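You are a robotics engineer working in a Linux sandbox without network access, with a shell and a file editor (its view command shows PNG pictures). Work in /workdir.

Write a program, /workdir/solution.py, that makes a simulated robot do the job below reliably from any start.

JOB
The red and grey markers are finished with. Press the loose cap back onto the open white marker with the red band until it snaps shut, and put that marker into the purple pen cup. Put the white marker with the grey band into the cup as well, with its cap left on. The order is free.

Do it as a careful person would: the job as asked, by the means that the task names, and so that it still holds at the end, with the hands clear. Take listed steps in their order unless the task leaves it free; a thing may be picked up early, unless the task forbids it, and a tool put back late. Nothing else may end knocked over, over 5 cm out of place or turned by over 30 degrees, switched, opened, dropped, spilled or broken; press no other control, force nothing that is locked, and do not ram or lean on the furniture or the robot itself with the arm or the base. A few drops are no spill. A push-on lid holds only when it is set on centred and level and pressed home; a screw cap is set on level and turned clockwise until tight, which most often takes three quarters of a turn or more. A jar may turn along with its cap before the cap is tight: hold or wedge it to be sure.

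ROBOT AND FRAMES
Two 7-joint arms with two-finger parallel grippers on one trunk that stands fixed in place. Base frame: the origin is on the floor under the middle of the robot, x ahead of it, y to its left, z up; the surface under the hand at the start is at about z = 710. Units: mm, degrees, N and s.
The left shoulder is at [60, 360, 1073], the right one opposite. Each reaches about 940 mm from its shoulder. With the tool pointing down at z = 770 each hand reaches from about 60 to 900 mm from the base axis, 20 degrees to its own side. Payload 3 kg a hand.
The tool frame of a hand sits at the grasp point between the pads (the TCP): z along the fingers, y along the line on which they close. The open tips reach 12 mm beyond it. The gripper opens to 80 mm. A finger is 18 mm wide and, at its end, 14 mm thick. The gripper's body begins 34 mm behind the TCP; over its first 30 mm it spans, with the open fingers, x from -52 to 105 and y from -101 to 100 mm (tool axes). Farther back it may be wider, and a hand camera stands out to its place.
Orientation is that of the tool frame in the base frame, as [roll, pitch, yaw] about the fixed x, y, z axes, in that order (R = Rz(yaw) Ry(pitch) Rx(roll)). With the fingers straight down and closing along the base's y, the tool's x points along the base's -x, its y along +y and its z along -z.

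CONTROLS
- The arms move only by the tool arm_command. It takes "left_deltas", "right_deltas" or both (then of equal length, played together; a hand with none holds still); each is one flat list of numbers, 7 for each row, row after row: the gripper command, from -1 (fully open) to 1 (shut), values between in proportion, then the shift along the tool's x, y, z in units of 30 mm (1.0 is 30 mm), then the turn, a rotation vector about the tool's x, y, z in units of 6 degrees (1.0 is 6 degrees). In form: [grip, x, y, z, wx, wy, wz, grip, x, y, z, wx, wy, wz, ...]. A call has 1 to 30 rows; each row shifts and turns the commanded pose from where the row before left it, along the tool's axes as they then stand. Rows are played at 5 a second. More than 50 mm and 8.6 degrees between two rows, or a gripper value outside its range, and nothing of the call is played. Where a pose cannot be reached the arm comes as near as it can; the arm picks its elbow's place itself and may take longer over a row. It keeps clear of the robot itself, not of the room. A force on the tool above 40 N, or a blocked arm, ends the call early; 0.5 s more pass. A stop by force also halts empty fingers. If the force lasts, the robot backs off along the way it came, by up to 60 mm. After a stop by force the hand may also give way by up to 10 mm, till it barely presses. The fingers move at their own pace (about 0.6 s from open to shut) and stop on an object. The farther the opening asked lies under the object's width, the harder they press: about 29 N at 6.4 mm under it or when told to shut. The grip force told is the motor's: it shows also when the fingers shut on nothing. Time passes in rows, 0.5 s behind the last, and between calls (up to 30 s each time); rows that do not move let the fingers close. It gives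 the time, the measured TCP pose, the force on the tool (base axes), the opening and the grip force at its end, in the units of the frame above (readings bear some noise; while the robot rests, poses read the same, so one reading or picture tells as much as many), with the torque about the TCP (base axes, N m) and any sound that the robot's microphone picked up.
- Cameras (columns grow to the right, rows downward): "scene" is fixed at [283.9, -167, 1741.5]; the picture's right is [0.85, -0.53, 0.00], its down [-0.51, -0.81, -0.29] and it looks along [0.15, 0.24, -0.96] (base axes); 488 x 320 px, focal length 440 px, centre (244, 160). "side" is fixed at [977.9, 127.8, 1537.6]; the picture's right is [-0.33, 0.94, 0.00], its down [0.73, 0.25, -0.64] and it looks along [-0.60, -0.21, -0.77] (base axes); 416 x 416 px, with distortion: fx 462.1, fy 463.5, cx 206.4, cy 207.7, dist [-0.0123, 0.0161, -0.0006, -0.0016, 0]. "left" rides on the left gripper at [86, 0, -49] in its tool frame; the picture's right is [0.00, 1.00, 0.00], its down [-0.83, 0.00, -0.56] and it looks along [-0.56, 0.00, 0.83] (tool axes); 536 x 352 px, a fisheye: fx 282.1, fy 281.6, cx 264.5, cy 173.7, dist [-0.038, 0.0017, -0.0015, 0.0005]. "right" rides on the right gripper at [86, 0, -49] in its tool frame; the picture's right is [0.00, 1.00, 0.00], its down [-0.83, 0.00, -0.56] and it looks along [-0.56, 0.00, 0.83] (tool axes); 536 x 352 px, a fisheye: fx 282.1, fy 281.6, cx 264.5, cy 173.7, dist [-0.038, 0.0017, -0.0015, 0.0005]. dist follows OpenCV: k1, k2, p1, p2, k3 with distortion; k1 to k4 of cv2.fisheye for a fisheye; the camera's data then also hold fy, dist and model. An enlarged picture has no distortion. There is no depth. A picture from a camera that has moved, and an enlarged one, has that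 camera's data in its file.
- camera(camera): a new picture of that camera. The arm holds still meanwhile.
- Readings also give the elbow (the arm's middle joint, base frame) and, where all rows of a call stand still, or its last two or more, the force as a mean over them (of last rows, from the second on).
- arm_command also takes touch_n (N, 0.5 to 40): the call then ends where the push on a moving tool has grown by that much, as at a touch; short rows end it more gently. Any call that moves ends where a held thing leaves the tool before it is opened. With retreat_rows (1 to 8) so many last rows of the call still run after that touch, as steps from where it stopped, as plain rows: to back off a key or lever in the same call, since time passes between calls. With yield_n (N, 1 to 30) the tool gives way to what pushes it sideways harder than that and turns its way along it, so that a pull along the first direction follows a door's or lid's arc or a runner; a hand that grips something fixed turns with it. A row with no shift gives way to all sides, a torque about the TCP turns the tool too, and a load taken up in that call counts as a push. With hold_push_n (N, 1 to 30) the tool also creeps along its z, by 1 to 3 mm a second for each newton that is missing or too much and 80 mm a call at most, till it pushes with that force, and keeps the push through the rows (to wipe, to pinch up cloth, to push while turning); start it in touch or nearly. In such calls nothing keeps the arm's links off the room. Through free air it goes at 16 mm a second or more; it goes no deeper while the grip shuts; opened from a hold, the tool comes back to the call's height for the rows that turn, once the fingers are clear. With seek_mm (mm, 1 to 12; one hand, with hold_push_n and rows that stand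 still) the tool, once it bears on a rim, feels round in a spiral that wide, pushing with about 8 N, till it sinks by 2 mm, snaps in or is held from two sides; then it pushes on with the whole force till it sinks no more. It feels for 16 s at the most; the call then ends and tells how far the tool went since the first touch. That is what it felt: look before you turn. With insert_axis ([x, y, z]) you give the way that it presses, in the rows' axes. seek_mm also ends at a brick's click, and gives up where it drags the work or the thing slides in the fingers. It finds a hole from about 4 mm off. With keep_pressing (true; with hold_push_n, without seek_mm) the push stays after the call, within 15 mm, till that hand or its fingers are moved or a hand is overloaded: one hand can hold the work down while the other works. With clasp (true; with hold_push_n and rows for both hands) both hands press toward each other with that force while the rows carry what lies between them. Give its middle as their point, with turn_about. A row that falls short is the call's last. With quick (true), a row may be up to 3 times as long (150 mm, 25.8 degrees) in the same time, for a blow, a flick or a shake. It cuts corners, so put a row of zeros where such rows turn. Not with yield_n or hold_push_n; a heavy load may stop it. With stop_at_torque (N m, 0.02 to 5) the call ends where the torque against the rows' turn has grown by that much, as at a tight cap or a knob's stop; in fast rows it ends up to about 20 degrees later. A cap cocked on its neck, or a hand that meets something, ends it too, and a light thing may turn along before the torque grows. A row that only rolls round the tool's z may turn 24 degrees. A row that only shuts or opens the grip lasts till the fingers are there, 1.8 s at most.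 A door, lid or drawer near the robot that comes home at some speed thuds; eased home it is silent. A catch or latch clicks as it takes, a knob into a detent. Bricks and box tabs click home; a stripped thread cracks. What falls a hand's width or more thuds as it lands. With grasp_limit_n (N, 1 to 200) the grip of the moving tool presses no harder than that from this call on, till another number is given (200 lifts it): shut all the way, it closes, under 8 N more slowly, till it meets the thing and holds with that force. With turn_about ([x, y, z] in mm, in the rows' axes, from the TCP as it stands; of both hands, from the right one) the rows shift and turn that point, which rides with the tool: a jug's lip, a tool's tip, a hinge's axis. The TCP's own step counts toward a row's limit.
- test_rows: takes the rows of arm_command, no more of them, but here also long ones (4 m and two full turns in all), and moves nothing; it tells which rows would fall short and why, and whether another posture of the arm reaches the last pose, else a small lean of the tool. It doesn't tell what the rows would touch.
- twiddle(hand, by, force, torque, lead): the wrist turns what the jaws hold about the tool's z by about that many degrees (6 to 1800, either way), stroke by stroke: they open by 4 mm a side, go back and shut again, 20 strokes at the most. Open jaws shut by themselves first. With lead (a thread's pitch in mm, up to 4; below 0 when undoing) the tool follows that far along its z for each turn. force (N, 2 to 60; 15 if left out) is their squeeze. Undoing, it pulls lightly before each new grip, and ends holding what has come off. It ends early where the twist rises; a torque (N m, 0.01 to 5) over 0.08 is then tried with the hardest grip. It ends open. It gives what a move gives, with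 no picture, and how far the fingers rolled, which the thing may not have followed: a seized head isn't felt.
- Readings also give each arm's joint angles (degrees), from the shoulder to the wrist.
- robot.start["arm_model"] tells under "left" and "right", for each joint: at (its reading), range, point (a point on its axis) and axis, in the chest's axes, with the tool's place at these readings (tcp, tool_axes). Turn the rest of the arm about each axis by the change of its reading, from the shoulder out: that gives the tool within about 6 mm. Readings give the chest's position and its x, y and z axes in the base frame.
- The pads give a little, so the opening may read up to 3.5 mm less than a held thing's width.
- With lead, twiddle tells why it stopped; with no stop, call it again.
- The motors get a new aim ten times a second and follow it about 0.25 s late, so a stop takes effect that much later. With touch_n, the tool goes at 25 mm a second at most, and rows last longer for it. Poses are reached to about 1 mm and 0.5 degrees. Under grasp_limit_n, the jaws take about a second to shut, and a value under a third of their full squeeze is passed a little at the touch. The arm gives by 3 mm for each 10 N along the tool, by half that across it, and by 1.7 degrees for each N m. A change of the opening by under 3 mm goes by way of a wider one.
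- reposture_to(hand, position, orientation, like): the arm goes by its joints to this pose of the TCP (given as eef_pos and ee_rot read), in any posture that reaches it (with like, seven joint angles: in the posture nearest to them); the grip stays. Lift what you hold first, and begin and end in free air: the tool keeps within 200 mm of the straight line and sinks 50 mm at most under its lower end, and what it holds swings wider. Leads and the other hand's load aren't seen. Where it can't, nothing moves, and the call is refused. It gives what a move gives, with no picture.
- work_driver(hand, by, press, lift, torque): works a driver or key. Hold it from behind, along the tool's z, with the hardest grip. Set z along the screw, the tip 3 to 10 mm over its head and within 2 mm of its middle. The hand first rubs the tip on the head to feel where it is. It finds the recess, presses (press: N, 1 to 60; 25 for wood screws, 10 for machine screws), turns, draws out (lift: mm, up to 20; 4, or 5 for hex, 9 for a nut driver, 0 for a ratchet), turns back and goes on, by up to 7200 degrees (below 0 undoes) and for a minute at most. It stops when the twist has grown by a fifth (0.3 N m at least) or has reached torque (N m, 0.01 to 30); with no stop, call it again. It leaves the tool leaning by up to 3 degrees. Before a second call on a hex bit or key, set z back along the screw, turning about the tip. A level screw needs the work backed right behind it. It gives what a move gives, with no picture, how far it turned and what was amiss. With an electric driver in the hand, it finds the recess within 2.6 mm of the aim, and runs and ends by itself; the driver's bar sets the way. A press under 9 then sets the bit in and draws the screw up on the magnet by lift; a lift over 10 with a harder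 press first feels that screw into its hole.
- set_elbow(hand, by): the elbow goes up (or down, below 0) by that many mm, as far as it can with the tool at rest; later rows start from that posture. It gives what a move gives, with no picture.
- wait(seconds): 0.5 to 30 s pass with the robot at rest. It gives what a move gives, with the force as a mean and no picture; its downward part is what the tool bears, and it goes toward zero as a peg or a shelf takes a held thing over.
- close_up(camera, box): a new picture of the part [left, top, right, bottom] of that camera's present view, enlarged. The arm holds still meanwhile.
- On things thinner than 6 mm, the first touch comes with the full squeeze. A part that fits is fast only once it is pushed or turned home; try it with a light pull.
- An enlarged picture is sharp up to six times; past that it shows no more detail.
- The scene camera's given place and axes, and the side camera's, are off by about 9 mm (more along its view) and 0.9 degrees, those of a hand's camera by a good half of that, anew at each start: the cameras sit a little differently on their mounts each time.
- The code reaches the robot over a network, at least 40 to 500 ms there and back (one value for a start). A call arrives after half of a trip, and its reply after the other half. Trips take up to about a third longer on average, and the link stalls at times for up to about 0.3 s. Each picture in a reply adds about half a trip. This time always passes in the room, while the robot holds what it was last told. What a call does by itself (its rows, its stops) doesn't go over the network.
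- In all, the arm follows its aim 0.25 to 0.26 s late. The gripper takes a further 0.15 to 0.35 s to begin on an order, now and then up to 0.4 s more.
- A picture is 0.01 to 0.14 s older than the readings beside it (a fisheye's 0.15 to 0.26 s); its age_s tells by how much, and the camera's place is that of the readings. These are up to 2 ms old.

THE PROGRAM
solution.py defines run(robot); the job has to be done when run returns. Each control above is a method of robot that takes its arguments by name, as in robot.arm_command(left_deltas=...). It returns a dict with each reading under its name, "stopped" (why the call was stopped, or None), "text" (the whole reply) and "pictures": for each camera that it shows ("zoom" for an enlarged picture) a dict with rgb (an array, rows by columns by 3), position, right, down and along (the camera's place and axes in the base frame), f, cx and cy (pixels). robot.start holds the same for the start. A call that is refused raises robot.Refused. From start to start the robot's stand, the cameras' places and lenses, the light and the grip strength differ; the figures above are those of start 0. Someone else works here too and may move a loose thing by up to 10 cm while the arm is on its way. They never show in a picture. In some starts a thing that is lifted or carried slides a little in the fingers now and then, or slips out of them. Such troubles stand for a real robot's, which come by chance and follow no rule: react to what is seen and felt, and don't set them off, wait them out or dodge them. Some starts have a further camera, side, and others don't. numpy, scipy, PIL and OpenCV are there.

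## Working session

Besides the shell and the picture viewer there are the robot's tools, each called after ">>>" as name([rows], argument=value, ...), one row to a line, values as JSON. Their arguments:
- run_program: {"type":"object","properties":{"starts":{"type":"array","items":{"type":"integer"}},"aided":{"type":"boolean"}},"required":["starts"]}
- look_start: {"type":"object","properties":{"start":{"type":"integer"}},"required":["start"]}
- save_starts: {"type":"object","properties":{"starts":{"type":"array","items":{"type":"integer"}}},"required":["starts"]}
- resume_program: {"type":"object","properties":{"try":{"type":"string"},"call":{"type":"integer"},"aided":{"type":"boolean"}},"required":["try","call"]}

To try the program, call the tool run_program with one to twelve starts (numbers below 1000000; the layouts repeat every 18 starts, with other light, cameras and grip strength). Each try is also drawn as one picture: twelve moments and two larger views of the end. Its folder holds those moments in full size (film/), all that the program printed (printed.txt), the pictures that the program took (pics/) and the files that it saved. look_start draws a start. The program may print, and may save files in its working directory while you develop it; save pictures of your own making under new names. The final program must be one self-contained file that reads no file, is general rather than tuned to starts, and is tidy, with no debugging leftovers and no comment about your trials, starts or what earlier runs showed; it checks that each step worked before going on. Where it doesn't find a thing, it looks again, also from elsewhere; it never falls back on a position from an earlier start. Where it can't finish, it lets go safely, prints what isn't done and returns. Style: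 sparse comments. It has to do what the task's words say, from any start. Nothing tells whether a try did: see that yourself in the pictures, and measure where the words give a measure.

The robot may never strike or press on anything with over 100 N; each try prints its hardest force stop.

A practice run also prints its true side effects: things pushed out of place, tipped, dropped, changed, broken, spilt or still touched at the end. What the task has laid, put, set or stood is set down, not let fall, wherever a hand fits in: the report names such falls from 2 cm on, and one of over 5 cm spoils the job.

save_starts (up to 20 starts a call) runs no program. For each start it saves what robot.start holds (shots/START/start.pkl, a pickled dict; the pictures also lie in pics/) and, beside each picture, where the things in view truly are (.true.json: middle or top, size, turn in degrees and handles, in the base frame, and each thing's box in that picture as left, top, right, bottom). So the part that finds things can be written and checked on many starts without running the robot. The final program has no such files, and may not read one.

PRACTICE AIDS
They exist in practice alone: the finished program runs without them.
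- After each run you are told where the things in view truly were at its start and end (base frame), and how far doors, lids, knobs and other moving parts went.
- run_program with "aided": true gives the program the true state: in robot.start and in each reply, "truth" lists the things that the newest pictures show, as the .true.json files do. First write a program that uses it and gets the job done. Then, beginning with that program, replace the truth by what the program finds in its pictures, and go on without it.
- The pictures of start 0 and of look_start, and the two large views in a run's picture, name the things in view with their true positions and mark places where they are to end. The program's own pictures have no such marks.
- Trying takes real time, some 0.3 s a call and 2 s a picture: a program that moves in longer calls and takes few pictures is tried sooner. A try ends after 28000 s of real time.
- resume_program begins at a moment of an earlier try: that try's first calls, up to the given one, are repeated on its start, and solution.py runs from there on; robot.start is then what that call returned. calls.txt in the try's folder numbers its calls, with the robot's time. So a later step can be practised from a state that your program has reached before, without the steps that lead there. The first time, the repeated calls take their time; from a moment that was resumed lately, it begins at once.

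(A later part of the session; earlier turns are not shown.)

```bash
cd /workdir; ls; ls runs | tail -30; cat dev/build.sh; wc -l dev/*.py
```

```text
__pycache__
dev
pics
runs
shots
solution.py
start0
v
007_start8
007_start9
008_start11
009_start13
009_start14
009_start15
009_start16
009_start17
009_start18
009_start19
009_start20
009_start21
009_start22
009_start23
009_start24
010_start18
011_start18
012_start18
013_start13
013_start16
013_start17
013_start21
013_start23
013_start24
014_start14
014_start18
015_start14
015_start15
015_start18
015_start19
#!/bin/bash
cd /workdir/dev
cat a_head.py b1_cal.py b2_rod.py b3_cup.py c_arm.py e_job.py > core_all.py
if [ "$1" = final ]; then cp core_all.py ../solution.py; else cat core_all.py spy.py "$@" > ../solution.py; fi
python -m py_compile ../solution.py && wc -l ../solution.py
   155 dev/a_head.py
    51 dev/b1_cal.py
   189 dev/b2_rod.py
   106 dev/b3_cup.py
    78 dev/base.py
   125 dev/c_arm.py
    50 dev/cal0.py
   231 dev/core.py
  1031 dev/core_all.py
    32 dev/cupgeo.py
    88 dev/d1.py
    33 dev/d2.py
    18 dev/data.py
   405 dev/e_job.py
     6 dev/ed.py
    12 dev/ev.py
    24 dev/geo.py
    16 dev/mont.py
    30 dev/p1.py
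    37 dev/p2.py
    27 dev/p3.py
    46 dev/p4.py
    55 dev/p5.py
    93 dev/p6.py
     8 dev/runwrap.py
    13 dev/show.py
    19 dev/slips.py
    67 dev/spy.py
    10 dev/summ.py
    14 dev/t1.py
    11 dev/t10.py
    33 dev/t11.py
    13 dev/t12.py
    13 dev/t13.py
    14 dev/t14.py
    15 dev/t2.py
    25 dev/t3.py
    33 dev/t4.py
    21 dev/t5.py
    20 dev/t6.py
    15 dev/t7.py
    15 dev/t8.py
    24 dev/t9.py
    25 dev/x1.py
    12 dev/x2.py
  3358 total
```

```bash
cd /workdir/dev; cat a_head.py b1_cal.py b2_rod.py
```

```text
"""Cap the open red marker, then stand it and the grey marker in the purple pen cup."""
import itertools
from functools import cached_property
from typing import NamedTuple

import cv2
import numpy as np
from scipy import ndimage
from scipy.optimize import least_squares
from scipy.spatial.transform import Rotation

UP = np.array([0.0, 0.0, 1.0])

# Marker profile in mm along its axis, counted from the middle of the open marker.
TAIL, BODY, BAND, MOUTH, NIB, CAP_TOP = -64.0, -55.0, 27.0, 40.0, 59.5, 70.0
RADIUS = 6.2
CAP_LENGTH = CAP_TOP - MOUTH
SPAN = {'open': (TAIL, -TAIL), 'red': (TAIL, CAP_TOP), 'grey': (TAIL, CAP_TOP), 'cap': (MOUTH, CAP_TOP)}
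MIDDLE = {'open': 0.0, 'red': 0.0, 'grey': 0.0, 'cap': (MOUTH + CAP_TOP) / 2}

CUP_HEIGHT, CUP_RADIUS, CUP_FLOOR = 98.0, 43.0, 3.0
CUP_INNER_LOW, CUP_INNER_HIGH = 33.0, 40.0
LEVELS = np.arange(10.0, 131, 10)

CELL = 4
TABLE_GRID = np.stack(np.mgrid[200:950:CELL, -650:650:CELL, 0:1], -1)[:, :, 0].astype(float)

FINGERTIP = 12.0
CAMERA_AT = np.array([86.0, 0.0, -49.0])
CAMERA_ALONG = np.array([-0.5627, 0.0, 0.8267])
HAND = np.array([*itertools.product((-33, 33), range(-102, 103, 34), (-34, -105)),
                 *itertools.product((60, 107), (-25, 25), (-28, -75)),
                 *itertools.product((-54,), (-25, 25), (-30, -60)),
                 *itertools.product((-45, 45), (-45, 45), (-150, -200, -250))], float)


class Setback(Exception):
    """A step did not work; the job goes on from a fresh look."""


class Hopeless(Setback):
    """Trying again would not help."""


def unit(v):
    return np.asarray(v, float) / np.linalg.norm(v, axis=-1, keepdims=True)


def heading(deg):
    return np.array([np.cos(np.radians(deg)), np.sin(np.radians(deg)), 0.0])


def bearing(v):
    return np.degrees(np.arctan2(v[1], v[0]))


def apart(a, b):
    """Distance as seen from above."""
    return np.linalg.norm((a - b)[..., :2], axis=-1)


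def at_height(p, z):
    return np.array([p[0], p[1], z])


def wrap(deg, period=360.0):
    return (deg + period / 2) % period - period / 2


def within_reach(points):
    return (points[..., 0] > 150) & (np.hypot(points[..., 0] - 60, abs(points[..., 1]) - 200) < 860)


def turn(rotvec):
    return Rotation.from_rotvec(rotvec).as_matrix()


def swing(a, b):
    """Rotation vector of the shortest turn from direction a to direction b."""
    axis = np.cross(a, b)
    return axis / (np.linalg.norm(axis) + 1e-12) * np.arctan2(np.linalg.norm(axis), a @ b)


def down(yaw, pitch=0.0):
    """Fingers down, the camera looking toward yaw; pitch swings the fingers that way."""
    return Rotation.from_euler('yz', [180 - pitch, yaw], degrees=True).as_matrix()


def frame(z, x):
    z = unit(z)
    x = unit(x - z * (z @ x))
    return np.column_stack([x, np.cross(z, x), z])


def lean_and_yaw(R):
    lean = swing(-UP, R[:, 2])
    return lean, bearing(-turn(-lean) @ R[:, 0])


class Picture:
    """An image with its camera; mount is the camera's offset (shift, turn) in its own axes."""

    def __init__(self, data, mount=np.zeros(6)):
        self.data = data
        self.rgb = np.asarray(data['rgb'])
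        self.size = np.array(self.rgb.shape[1::-1])
        self.focal = np.array([data['f'], data.get('fy', data['f'])])
        self.centre = np.array([data['cx'], data['cy']]) - 0.5
        self.fisheye = data.get('model') == 'fisheye'
        axes = np.column_stack([data['right'], data['down'], data['along']])
        self.eye = data['position'] + axes @ mount[:3]
        self.axes = axes @ turn(mount[3:])

    @cached_property
    def logs(self):
        return np.log(cv2.GaussianBlur(self.rgb.astype(np.float32), (0, 0), 0.7 if self.fisheye else 1.2) + 10)

    @cached_property
    def neutral(self):
        return np.median(self.logs.reshape(-1, 3), axis=0)

    def project(self, points):
        q = (np.asarray(points, float) - self.eye) @ self.axes
        if not self.fisheye:
            return self.centre + self.focal * q[..., :2] / np.maximum(q[..., 2:], 1e-3)
        r = np.linalg.norm(q[..., :2], axis=-1, keepdims=True) + 1e-9
        angle = np.minimum(np.arctan2(r, q[..., 2:]), 1.5)
        bent = angle * np.polyval([*self.data['dist'][::-1], 1.0], angle ** 2)
        return self.centre + self.focal * q[..., :2] * bent / r

    def rays(self, pixels):
        q = (np.asarray(pixels, float) - self.centre) / self.focal
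        if self.fisheye:
            flat = cv2.fisheye.undistortPoints(q.reshape(-1, 1, 2), np.eye(3), np.asarray(self.data['dist']))
            q = flat.reshape(q.shape)
        return unit(np.concatenate([q, np.ones_like(q[..., :1])], -1)) @ self.axes.T

    def on_plane(self, pixels, point, normal=UP):
        rays = self.rays(pixels)
        return self.eye + rays * ((point - self.eye) @ normal / (rays @ normal))[..., None]

    def shows(self, points, margin=0):
        pixels = self.project(points)
        return ((pixels >= margin) & (pixels <= self.size - 1 - margin)).all(-1)

    def overlaps(self, point, others, size):
        """Whether the line of sight to the point passes within size of one of the others."""
        return np.linalg.norm(np.cross(others - self.eye, unit(point - self.eye)), axis=1).min() < size

    def sample(self, points, image=None):
        """The image's values, by default the log colours, where a 2-D array of points appears."""
        pixels = self.project(points).astype(np.float32)
        image = self.logs if image is None else image
        return np.concatenate([cv2.remap(image, pixels[i:i + 30000], None, cv2.INTER_LINEAR,
                                         borderMode=cv2.BORDER_REPLICATE) for i in range(0, len(pixels), 30000)])


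def meeting(eye_a, rays_a, eye_b, rays_b):
    """Where pairs of rays pass closest, and by how much they miss each other."""
    normal = np.cross(rays_a, rays_b)
    size = np.linalg.norm(normal, axis=-1) + 1e-9
    along = (np.cross(eye_b - eye_a, rays_b) * normal).sum(-1) / size ** 2
    return eye_a + rays_a * along[..., None], normal @ (eye_b - eye_a) / size


def fit_mounts(views, table):
    """Both hand cameras' offsets and the table's height, from (hand, picture) views of one patch."""
    sift = cv2.SIFT_create(1200, contrastThreshold=0.015)
    features = [sift.detectAndCompute(cv2.cvtColor(view.rgb, cv2.COLOR_RGB2GRAY), None) for _, view in views]
    pairs = []
    for i, j in itertools.combinations(range(len(views)), 2):
        if min(len(features[i][0]), len(features[j][0])) < 20:
            continue
        found = cv2.BFMatcher().knnMatch(features[i][1], features[j][1], k=2)
        both = np.array([[features[i][0][m.queryIdx].pt, features[j][0][m.trainIdx].pt]
                         for m, second in found if m.distance < 0.72 * second.distance])
        if len(both) > 15:
            shift = views[i][1].on_plane(both[:, 0], UP * table) - views[j][1].on_plane(both[:, 1], UP * table)
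            both = both[np.linalg.norm(shift - np.median(shift, axis=0), axis=1) < 5.0]
        if len(both) > 15:
            pairs.append((i, j, both[::len(both) // 150 + 1]))
    if len(pairs) <= len(views):
        return None
    spread = np.array([5.0, 5.0, 5.0, 0.01, 0.01, 0.01])
    jitter = np.array([0.15, 0.15, 0.15, 3e-4, 3e-4, 3e-4])

    def crossings(x):
        x = x.reshape(-1, 6)
        cameras = [Picture(view.data, x[hand] * spread + x[2 + k] * jitter) for k, (hand, view) in enumerate(views)]
        points, misses = [], []
        for i, j, both in pairs:
            a, b = cameras[i], cameras[j]
            met, miss = meeting(a.eye, a.rays(both[:, 0]), b.eye, b.rays(both[:, 1]))
            points.append(met)
            misses.append(miss / (np.linalg.norm(met - a.eye, axis=1) + np.linalg.norm(met - b.eye, axis=1)) / 2e-4)
        return np.concatenate(points), np.concatenate(misses)

    def residuals(x):
        misses = crossings(x)[1]
        return np.r_[misses / (1 + misses ** 2) ** 0.25, x]

    x = least_squares(residuals, np.zeros(6 * len(views) + 12), max_nfev=20).x
    points, misses = crossings(x)
    if np.median(abs(misses)) > 3.0:
        return None
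    return x[:12].reshape(2, 6) * spread, np.percentile(points[abs(misses) < 3.0, 2], 25)


class Rod(NamedTuple):
    """The 'open' or capped 'red' marker, the 'grey' one or the 'cap'; axis points to the nib or cap top."""
    kind: str
    at: np.ndarray
    axis: np.ndarray
    score: float = 0.0

    def point(self, mark):
        return self.at + np.multiply.outer(mark, self.axis)

    @property
    def middle(self):
        return self.point(MIDDLE[self.kind])

    @property
    def ends(self):
        return self.point(SPAN[self.kind])

    @property
    def lengthwise(self):
        return abs(self.axis[2]) > 0.7

    def carried(self, p, R):
        return self._replace(at=p + R @ self.at, axis=R @ self.axis)

    def between_fingers(self, p, R):
        """The rod in the tool's frame once the fingers have centred it."""
        return self._replace(at=R.T @ (self.at - p) * [1, 0, 1], axis=unit(R.T @ self.axis * [1, 0, 1]))

    def tool_pose(self, R, at, axis):
        """The tool pose nearest to R that brings this held rod to that place and direction."""
        R = turn(swing(R @ self.axis, axis)) @ R
        return at - R @ self.at, R


def redness(logs):
    return logs[..., 0] - logs[..., 1:].max(-1)


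def soft(x, half):
    return x / (abs(x) + half)


def traits(picture, kind, at, axis, hidden):
    """How strongly the outline, the ends, the coloured part and the white show at each pose."""
    first, last = SPAN[kind]
    sight = picture.eye - at - axis * MIDDLE[kind]
    facing = (unit(sight) * axis).sum(1, keepdims=True)
    near = unit(unit(sight) - axis * facing)
    across = np.cross(axis, near)
    gap = max(1.2, 1.1 * np.median(np.linalg.norm(sight, axis=1)) / picture.focal[0])

    def look(marks, side=0.0, lift=RADIUS):
        line = (at + across * side + near * lift)[:, None]
        return picture.sample(line + axis[:, None] * np.asarray(marks, float)[:, None])

    def step(a, b):
        return soft(np.linalg.norm(a - b, axis=-1), 0.2)

    def end(mark, sign):
        lift = -np.sign(facing * sign) * (RADIUS - 1)
        return step(look([mark + sign * gap, mark + sign * 2 * gap], lift=lift).mean(1),
                    look([mark - sign * gap, mark - sign * 2 * gap], lift=lift).mean(1))

    marks = np.linspace(max(first, BODY, hidden) + 2, (MOUTH if kind == 'open' else last) - 3, 8 if kind == 'cap' else 28)
    sides, around = [], 0.0
    for sign in (-1, 1):
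        inner, outer = (look(marks, sign * (RADIUS + d), 0.0).reshape(len(at), -1, 4, 3).mean(2) for d in (-gap, gap))
        sides.append(step(inner, outer).mean(1))
        around = around + outer.mean((1, 2)) / 2
    outline = (sides[0] + sides[1]) / 4 + np.sqrt(sides[0] * sides[1]) / 2
    ends = [end(first, -1)] * (hidden <= first) + [end(last, 1)] * (kind != 'open')

    def face(marks):
        return np.stack([look(marks, side, 5.0) for side in (-3.0, 0.0, 3.0)])

    if kind == 'cap':
        white = face(marks[:6])
        ring = [(np.cos(a), np.sin(a)) for a in np.radians(np.arange(0, 360, 60))]
        inner, outer = (np.mean([np.clip(redness(look([CAP_TOP - 1], r * c, r * s)[:, 0]), 0, 0.8) for c, s in ring], 0)
                        for r in (3.0, 8.5))
        colour = np.where(facing[:, 0] > 0.1, inner - outer, 0.0) / 0.8
    else:
        white = face(marks if kind == 'grey' else marks[(marks < BAND - 4) | (marks > MOUTH + 4)])
        flank = np.array([1.0, 3.0, 5.0])
        band, before, after = face(np.linspace(BAND + 1, MOUTH - 1, 6)), face(BAND - flank), face(MOUTH + flank)
        if kind == 'grey':
            band, before, after = (part.mean((0, 2, 3)) for part in (band, before, after))
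            body = white[:, :, marks < BAND].mean(3).max(0).mean(1)
            colour = soft(np.minimum(after, body) - band, 0.2) * 0.7 + soft(before - band, 0.2) * 0.3
        else:
            band, before, after = (np.clip(redness(part), 0, 0.9).mean((0, 2)) for part in (band, before, after))
            colour = (band - (before + after) / 2) / 0.9
            if kind == 'open':
                nib = [np.clip(redness(look(NIB + flank / 2 - 1.5, side, 0.0)), 0, 0.9).mean(1) for side in (-3, -1, 1, 3)]
                colour = colour + (nib[1] + nib[2] - nib[0] - nib[3]) / 3
    usual = np.median(white, axis=(0, 2))
    blotch = np.sort(np.ptp(white - usual[:, None], axis=-1).mean(0), axis=1)[:, -2:].mean(1)
    stain = np.maximum(blotch - 0.12, 0) + np.maximum(np.ptp(usual - picture.neutral, axis=1) - 0.2, 0)
    dull = np.maximum(around + 0.1 - white.mean(3).max(0).mean(1), 0)
    return outline, np.mean(ends or [outline], 0), colour, (np.minimum(stain, 0.4) + np.minimum(dull, 0.4)) * (facing[:, 0] < 0.95)


def likeness(pictures, kind, at, axis, strict=True, hidden=TAIL):
    """Score of each pose, from the mark hidden upward; strict also asks for a clean, bright white."""
    total = 0.0
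    for picture in pictures:
        outline, ends, colour, flaws = traits(picture, kind, at, axis, hidden)
        total = total + outline + 0.3 * ends + 0.6 * colour - strict * 2.0 * flaws
    return total / len(pictures)


def refine(pictures, rod, normal, shift, angle, **options):
    """The best pose within about shift mm and angle degrees of the rod, in the plane with that normal."""
    pivot = MIDDLE[rod.kind]
    along = rod.axis if abs(rod.axis @ normal) < 0.5 else heading(0)
    aside = np.cross(normal, along)
    while True:
        count = int(np.clip(shift / 1.5, 2, 10))
        turns = np.linspace(-angle, angle, 2 * int(np.clip(np.ceil(angle / 2), 0, 5)) + 1)
        a, b, c = (g.reshape(-1, 1) for g in np.meshgrid(*[np.linspace(-shift, shift, 2 * count + 1)] * 2, turns))
        axis = Rotation.from_rotvec(c * normal, degrees=True).apply(rod.axis)
        at = rod.middle + a * along + b * aside - axis * pivot
        scores = likeness(pictures, rod.kind, at, axis, **options)
        best = np.argmax(scores)
        rod = Rod(rod.kind, at[best], axis[best], scores[best])
        if shift < 0.6:
            return rod
        shift, angle = shift / count, angle / 2.2


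def red_spots(picture):
    """Pixel centres and areas of the strongly red patches."""
    _, _, stats, centres = cv2.connectedComponentsWithStats((redness(picture.logs) > 0.45).astype(np.uint8))
    return centres[1:], stats[1:, cv2.CC_STAT_AREA]


def guesses(picture, kind, table):
    """Poses worth scoring: beside straight edges for the grey marker, around red patches otherwise."""
    level = UP * (table + RADIUS)
    poses = []
    if kind == 'grey':
        grey = picture.logs.mean(2)
        grey = np.clip((grey - np.median(grey)) * 130 + 128, 0, 255).astype(np.uint8)
        lines = cv2.createLineSegmentDetector().detect(grey)[0]
        for a, b in picture.on_plane(lines.reshape(-1, 2, 2), level) if lines is not None else []:
            if 25 < np.linalg.norm(b - a) < 150:
                for axis in (unit(b - a), unit(a - b)):
                    poses += [((a + b) / 2 + np.cross(UP, axis) * side - axis * mark, axis)
                              for side in (-RADIUS, RADIUS) for mark in np.arange(TAIL + 10, CAP_TOP - 10, 3)]
        return poses
    for pixel, area in zip(*red_spots(picture)):
        spot = picture.on_plane(pixel, level + UP * (0 if kind == 'cap' else 4))
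        if 12 < area * (np.linalg.norm(spot - picture.eye) / picture.focal[0]) ** 2 < 450:
            mark = CAP_TOP - 1 if kind == 'cap' else (BAND + MOUTH) / 2
            poses += [(spot * [1, 1, 0] + level - heading(a) * mark, heading(a)) for a in range(0, 360, 4)]
            if kind == 'cap':
                poses.append((picture.on_plane(pixel, UP * (table + CAP_LENGTH - 1)) - UP * mark, UP))
    return poses


def find_rods(picture, kind, table):
    """The likeliest places of such a thing on the table, best first."""
    poses = np.reshape(guesses(picture, kind, table), (-1, 2, 3))
    middles = poses[:, 0] + poses[:, 1] * MIDDLE[kind]
    wanted = within_reach(middles)
    for mark in SPAN[kind]:
        wanted &= picture.shows(poses[:, 0] + poses[:, 1] * mark)
    poses, middles, rods = poses[wanted], middles[wanted], []
    scores = likeness([picture], kind, poses[:, 0], poses[:, 1]) if len(poses) else np.zeros(0)
    while len(rods) < 6 and len(poses) and scores.max() > 0.1:
        best = np.argmax(scores)
        axis = poses[best, 1]
        rods.append(refine([picture], Rod(kind, *poses[best]), UP, 3.0, 0.0 if axis[2] else 4.0))
        scores[(np.linalg.norm(middles - middles[best], axis=1) < 12) & (poses[:, 1] @ axis > 0.8)] = 0
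    return sorted(rods, key=lambda rod: -rod.score)


def mouth_error(picture, marker, cap):
    """How far the cap's dark bore lies from where it is thought to be, taking the nib as the reference."""
    R = frame(cap.axis, picture.axes[:, 0])
    steps = np.arange(-7.0, 7.1, 0.25)
    shifts = np.array(list(itertools.product(steps, steps, [0.0]))) @ R.T
    hole, rim = (picture.sample(cap.point(MOUTH) + shifts[:, None] + circle(radius, 36) @ R.T).mean(2) for radius in (3.9, 5.1))
    scores = soft(rim - hole, 0.15).mean(1)
    nib = np.clip(redness(picture.sample(marker.point([NIB, NIB + 2])[:, None] + steps[:, None] * R[:, 0])) - 0.3, 0, 0.4).sum(0)
    return (shifts[np.argmax(scores)] - R[:, 0] * (nib @ steps) / (nib.sum() + 1e-6)) * (scores.max() > 0.3)
```

```bash
cd /workdir/dev; cat b3_cup.py c_arm.py
```

```text
def purple(picture):
    logs = picture.logs - picture.neutral
    return np.minimum(logs[..., 0], logs[..., 2] + 0.25) - logs[..., 1]


def circle(radius, count):
    return radius * np.array([heading(a) for a in np.arange(count) * 360 / count])


def fit_cup(pictures, guess, shift):
    """The middle of the cup's base near the guess, and how clearly its rim shows there."""
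    masks = [np.clip(purple(picture), 0, 0.6) / 0.6 for picture in pictures]
    while True:
        steps = np.linspace(-shift, shift, 17)
        places = guess + np.array(list(itertools.product(steps, steps, [0.0])))
        gap = max(1.2, shift / 8)
        scores = np.mean([sign * picture.sample(places[:, None] + circle(CUP_RADIUS - sign * gap, 72) + UP * CUP_HEIGHT,
                                                mask).mean(1)
                          for picture, mask in zip(pictures, masks) for sign in (1, -1)], 0) * 2
        guess, shift = places[np.argmax(scores)], shift / 4
        if shift < 1:
            return guess, scores.max()


def cup_guesses(picture, table):
    """Places for the cup's base, the most purple first."""
    ground = TABLE_GRID + UP * table
    middles = ground + UP * CUP_HEIGHT / 2
    density = picture.sample(middles, np.clip(purple(picture) - 0.15, 0, 0.3)) * picture.shows(middles)
    density = ndimage.gaussian_filter(density, 25 / CELL) * within_reach(ground)
    peaks = np.where(density == ndimage.maximum_filter(density, 100 // CELL), density, 0).ravel()
    return [ground.reshape(-1, 3)[i] for i in np.argsort(-peaks)[:3] if peaks[i] > 0.02]


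def inner_radius(height):
    return np.interp(height, [0, CUP_HEIGHT], [CUP_INNER_LOW, CUP_INNER_HIGH])


def cup_room(pictures, base):
    """For each level, mm by mm, the distance to the nearest thing standing in the cup.

    A point is free if some picture shows the cup's purple behind it.
    """
    grid = np.stack(np.meshgrid(LEVELS, *[np.arange(-50.0, 51)] * 2, indexing='ij'), -1)[..., [1, 2, 0]]
    free = np.linalg.norm(grid[..., :2], axis=-1) > inner_radius(grid[..., 2]) - 2
    for picture in pictures:
        shade = (picture.logs - picture.neutral).mean(2)
        mask = (purple(picture) > np.interp(shade, [-1.0, -0.5], [0.17, 0.55])).astype(np.uint8)
        hole = int(5 * picture.focal[0] / np.linalg.norm(picture.eye - base)) | 1
        mask = cv2.morphologyEx(mask, cv2.MORPH_OPEN, np.ones((3, 3)))
        mask = cv2.morphologyEx(mask, cv2.MORPH_CLOSE, cv2.getStructuringElement(cv2.MORPH_ELLIPSE, (hole, hole)))
        seen = picture.sample(base + grid.reshape(len(LEVELS), -1, 3), mask).reshape(free.shape) > 0
        eye = picture.eye - base
        at_rim = grid + (eye - grid) * (CUP_HEIGHT - grid[..., 2:]) / (eye[2] - grid[..., 2:])
        free |= seen & ((grid[..., 2] > CUP_HEIGHT) | (np.linalg.norm(at_rim[..., :2], axis=-1) < CUP_INNER_HIGH))
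    return np.array([ndimage.distance_transform_edt(level) - ndimage.distance_transform_edt(~level) for level in free])


def channels(room):
    """Straight ways down to the cup's floor: their feet, their points at the rim, and their merit."""
    feet = np.array([(x, y, CUP_FLOOR) for x in range(-24, 25, 3) for y in range(-24, 25, 3) if np.hypot(x, y) < 25])
    rims = np.concatenate([circle(r, 72) for r in (14, 20, 25, 29)]) + UP * CUP_HEIGHT
    feet, rims = np.repeat(feet, len(rims), 0), np.tile(rims, (len(feet), 1))
    slope = (rims - feet) / (CUP_HEIGHT - CUP_FLOOR)
    outward = (slope * unit(rims * [1, 1, 0])).sum(1)
    sideways = np.linalg.norm(slope[:, :2] - outward[:, None] * unit(rims[:, :2]), axis=1)
    merit = np.interp(outward, [-0.2, 0, 0.16], [-6, 0, 2]) - 4 * sideways - 30 * np.maximum(np.hypot(outward, sideways) - 0.25, 0)
    for level, distances in zip(LEVELS, room):
        cells = np.round(feet + slope * (level - CUP_FLOOR))[:, :2].astype(int).clip(-50, 50) + 50
        spare = distances[cells[:, 0], cells[:, 1]] - RADIUS
        merit += np.interp(level, [10, 60], [0.2, 1.0]) * np.interp(spare, [-16, 0, 3, 7], [-4, -0.5, 0, 0.15])
    return feet, rims, merit


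def best_channel(room, failed, spare_another):
    """The best way in that is not near a failed one; optionally one that leaves room for a second marker."""
    feet, rims, merit = channels(room)

    def crowding(foot, rim):
        return np.maximum(22 - np.linalg.norm(rims - rim, axis=1), 0) + np.maximum(12 - np.linalg.norm(feet - foot, axis=1), 0) / 2

    for foot, rim in failed:
        merit = merit - np.maximum(crowding(foot, rim) - 14, 0)
    order = np.argsort(-merit)[:400:4]
    totals = [merit[i] + spare_another * np.max(merit - crowding(feet[i], rims[i])) for i in order]
    best = order[np.argmax(totals)]
    return feet[best], rims[best]


def stands_in_cup(pictures, kind, base):
    """How well the upper part of such a marker shows among those in the cup."""
    feet = np.concatenate([circle(8, 3), circle(24, 8)]) + UP * CUP_FLOOR
    tops = np.array([(x, y, 122.0) for x in range(-54, 55, 3) for y in range(-54, 55, 3)])
    feet, tops = np.repeat(feet, len(tops), 0), np.tile(tops, (len(feet), 1))
    axis = unit(tops - feet)
    inside = apart(feet + axis * (CUP_HEIGHT - CUP_FLOOR) / axis[:, 2:], np.zeros(3)) < CUP_INNER_HIGH - 3
    at, axis = (base + feet - axis * TAIL)[inside], axis[inside]
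    scores = 0.0
    for picture in pictures:
        top = picture.sample((at + axis * (CAP_TOP - 1))[:, None] + circle(3, 6)).mean(1) - picture.neutral
        tint = np.minimum(redness(top) - 0.8, 0) if kind == 'red' else -np.ptp(top, axis=1)
        scores = scores + (traits(picture, kind, at, axis, BAND - 10)[0] + tint) / len(pictures)
    best = np.argmax(scores)
    return Rod(kind, at[best], axis[best], scores[best])


class Arm:
    """One arm with its camera; load is the rod that it holds, in the tool's frame."""

    def __init__(self, job, name):
        self.job, self.name = job, name
        self.side = 1 if name == 'left' else -1
        self.shoulder = np.add(job.state['chest position'], job.state['arm_model'][name]['point'][0])
        self.posture = list(job.state[name + '_joint angles'])
        self.lens = dict(job.state['pictures'][name])
        self.mount = np.zeros(6)
        self.opening = 80.0
        self.yaw = 0.0
        self.load = None

    @property
    def other(self):
        return self.job.arms[self.name == 'left']

    @property
    def p(self):
        return np.array(self.job.state[self.name + '_eef_pos'], float)

    @property
    def R(self):
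        return Rotation.from_euler('xyz', self.job.state[self.name + '_ee_rot'], degrees=True).as_matrix()

    @property
    def width(self):
        return self.job.state[self.name + '_width']

    @property
    def holding(self):
        return self.opening == 0 and 7.0 < self.width < 16.0

    @property
    def held(self):
        return self.load.carried(self.p, self.R)

    def stretch(self, p, R):
        """Distance from the shoulder to the wrist at this pose."""
        line = p - 210 * R[:, 2] - self.shoulder
        along = line @ R[:, 2]
        return np.hypot(along, np.linalg.norm(line - along * R[:, 2]) - 88)

    def wrist_turn(self, p, R):
        """How far the last joint would stand from the middle of its range, and the yaw it takes."""
        middle = bearing(p - self.shoulder) - 45 * self.side
        off = wrap(lean_and_yaw(R)[1] - middle)
        return abs(off), middle + off

    def play(self, poses, **options):
        """Run through the poses; True if nothing stopped the arm."""
        for i in range(0, len(poses), 30):
            rows, p, R = [], self.p, self.R
            for q, Q in poses[i:i + 30]:
                spin = Rotation.from_matrix(R.T @ Q).as_rotvec(degrees=True)
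                rows += [1 - self.opening / 40, *(R.T @ (q - p) / 30), *(spin / 6)]
                p, R = q, Q
            if self.job.call('arm_command', **{self.name + '_deltas': [float(v) for v in rows]}, **options)['stopped']:
                return False
            if np.linalg.norm(self.p - p) > 10 or np.trace(self.R.T @ R) < 2.99:
                return False
        return True

    def path(self, corners, R, step):
        """Poses along the corners that end at rest, turning the way the wrist allows."""
        points = np.array([self.p, *corners], float)
        lean0, lean1 = lean_and_yaw(self.R)[0], lean_and_yaw(R)[0]
        spin = self.wrist_turn(points[-1], R)[1] - self.yaw
        if abs(wrap(spin)) < 30:
            spin = wrap(spin)
        legs = np.linalg.norm(np.diff(points, axis=0), axis=1) / step + 1e-6
        main = len(legs) // 2
        legs[main] = max(legs[main], (abs(spin) + np.degrees(np.linalg.norm(lean1 - lean0))) / 6.5)
        marks = np.r_[0, np.cumsum(legs)]
        pace = np.r_[0.5, np.ones(int(marks[-1])), 0.5, 0.2]
        poses = []
        for t in np.cumsum(pace) / pace.sum() * marks[-1]:
            k = np.clip((t - marks[main]) / legs[main], 0, 1)
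            place = np.array([np.interp(t, marks, axis) for axis in points.T])
            poses.append((place, turn(lean0 + k * (lean1 - lean0)) @ down(self.yaw + k * spin)))
        return poses

    def move(self, p, R, step=20.0, **options):
        return self.play(self.path([p], R, step), **options)

    def back_off(self, distance):
        return self.move(self.p - self.R[:, 2] * distance, self.R, 10.0)

    def settle(self, p, R):
        for _ in range(3):
            if np.linalg.norm(p - self.p) > 0.7:
                self.move(self.p + 0.8 * (p - self.p), R, 3.0)

    def grip(self, opening):
        self.opening = opening
        for _ in range(3):
            if abs(self.width - opening) < 2.0 or self.holding:
                break
            self.play([(self.p, self.R)])

    def release(self, opening):
        self.job.last_seen[self.load.kind], self.load = self.held.middle, None
        self.grip(opening)

    def camera(self, data):
        """The picture, placed by the tool's reading."""
        return Picture({**data, 'position': self.p + self.R @ CAMERA_AT}, self.mount)

    def picture(self):
        return self.camera(self.job.call('camera', camera=self.name)['pictures'][self.name])

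    def close_up(self, points, margin):
        """An enlarged picture of the points and margin mm around them."""
        right, along = self.R[:, 1], self.R @ CAMERA_ALONG
        camera = self.camera({**self.lens, 'right': right, 'down': np.cross(along, right), 'along': along})
        points = np.atleast_2d(points)
        pixels = camera.project(points)
        pad = margin * camera.focal[0] / np.linalg.norm(points - camera.eye, axis=1).min()
        half = np.clip(np.ptp(pixels, axis=0).max() / 2 + pad, 40, camera.size.min() / 2 - 1)
        middle = np.clip((pixels.min(0) + pixels.max(0)) / 2, half, camera.size - half)
        box = [int(v) for v in (*(middle - half), *(middle + half))]
        return self.camera(self.job.call('close_up', camera=self.name, box=box)['pictures']['zoom'])
```

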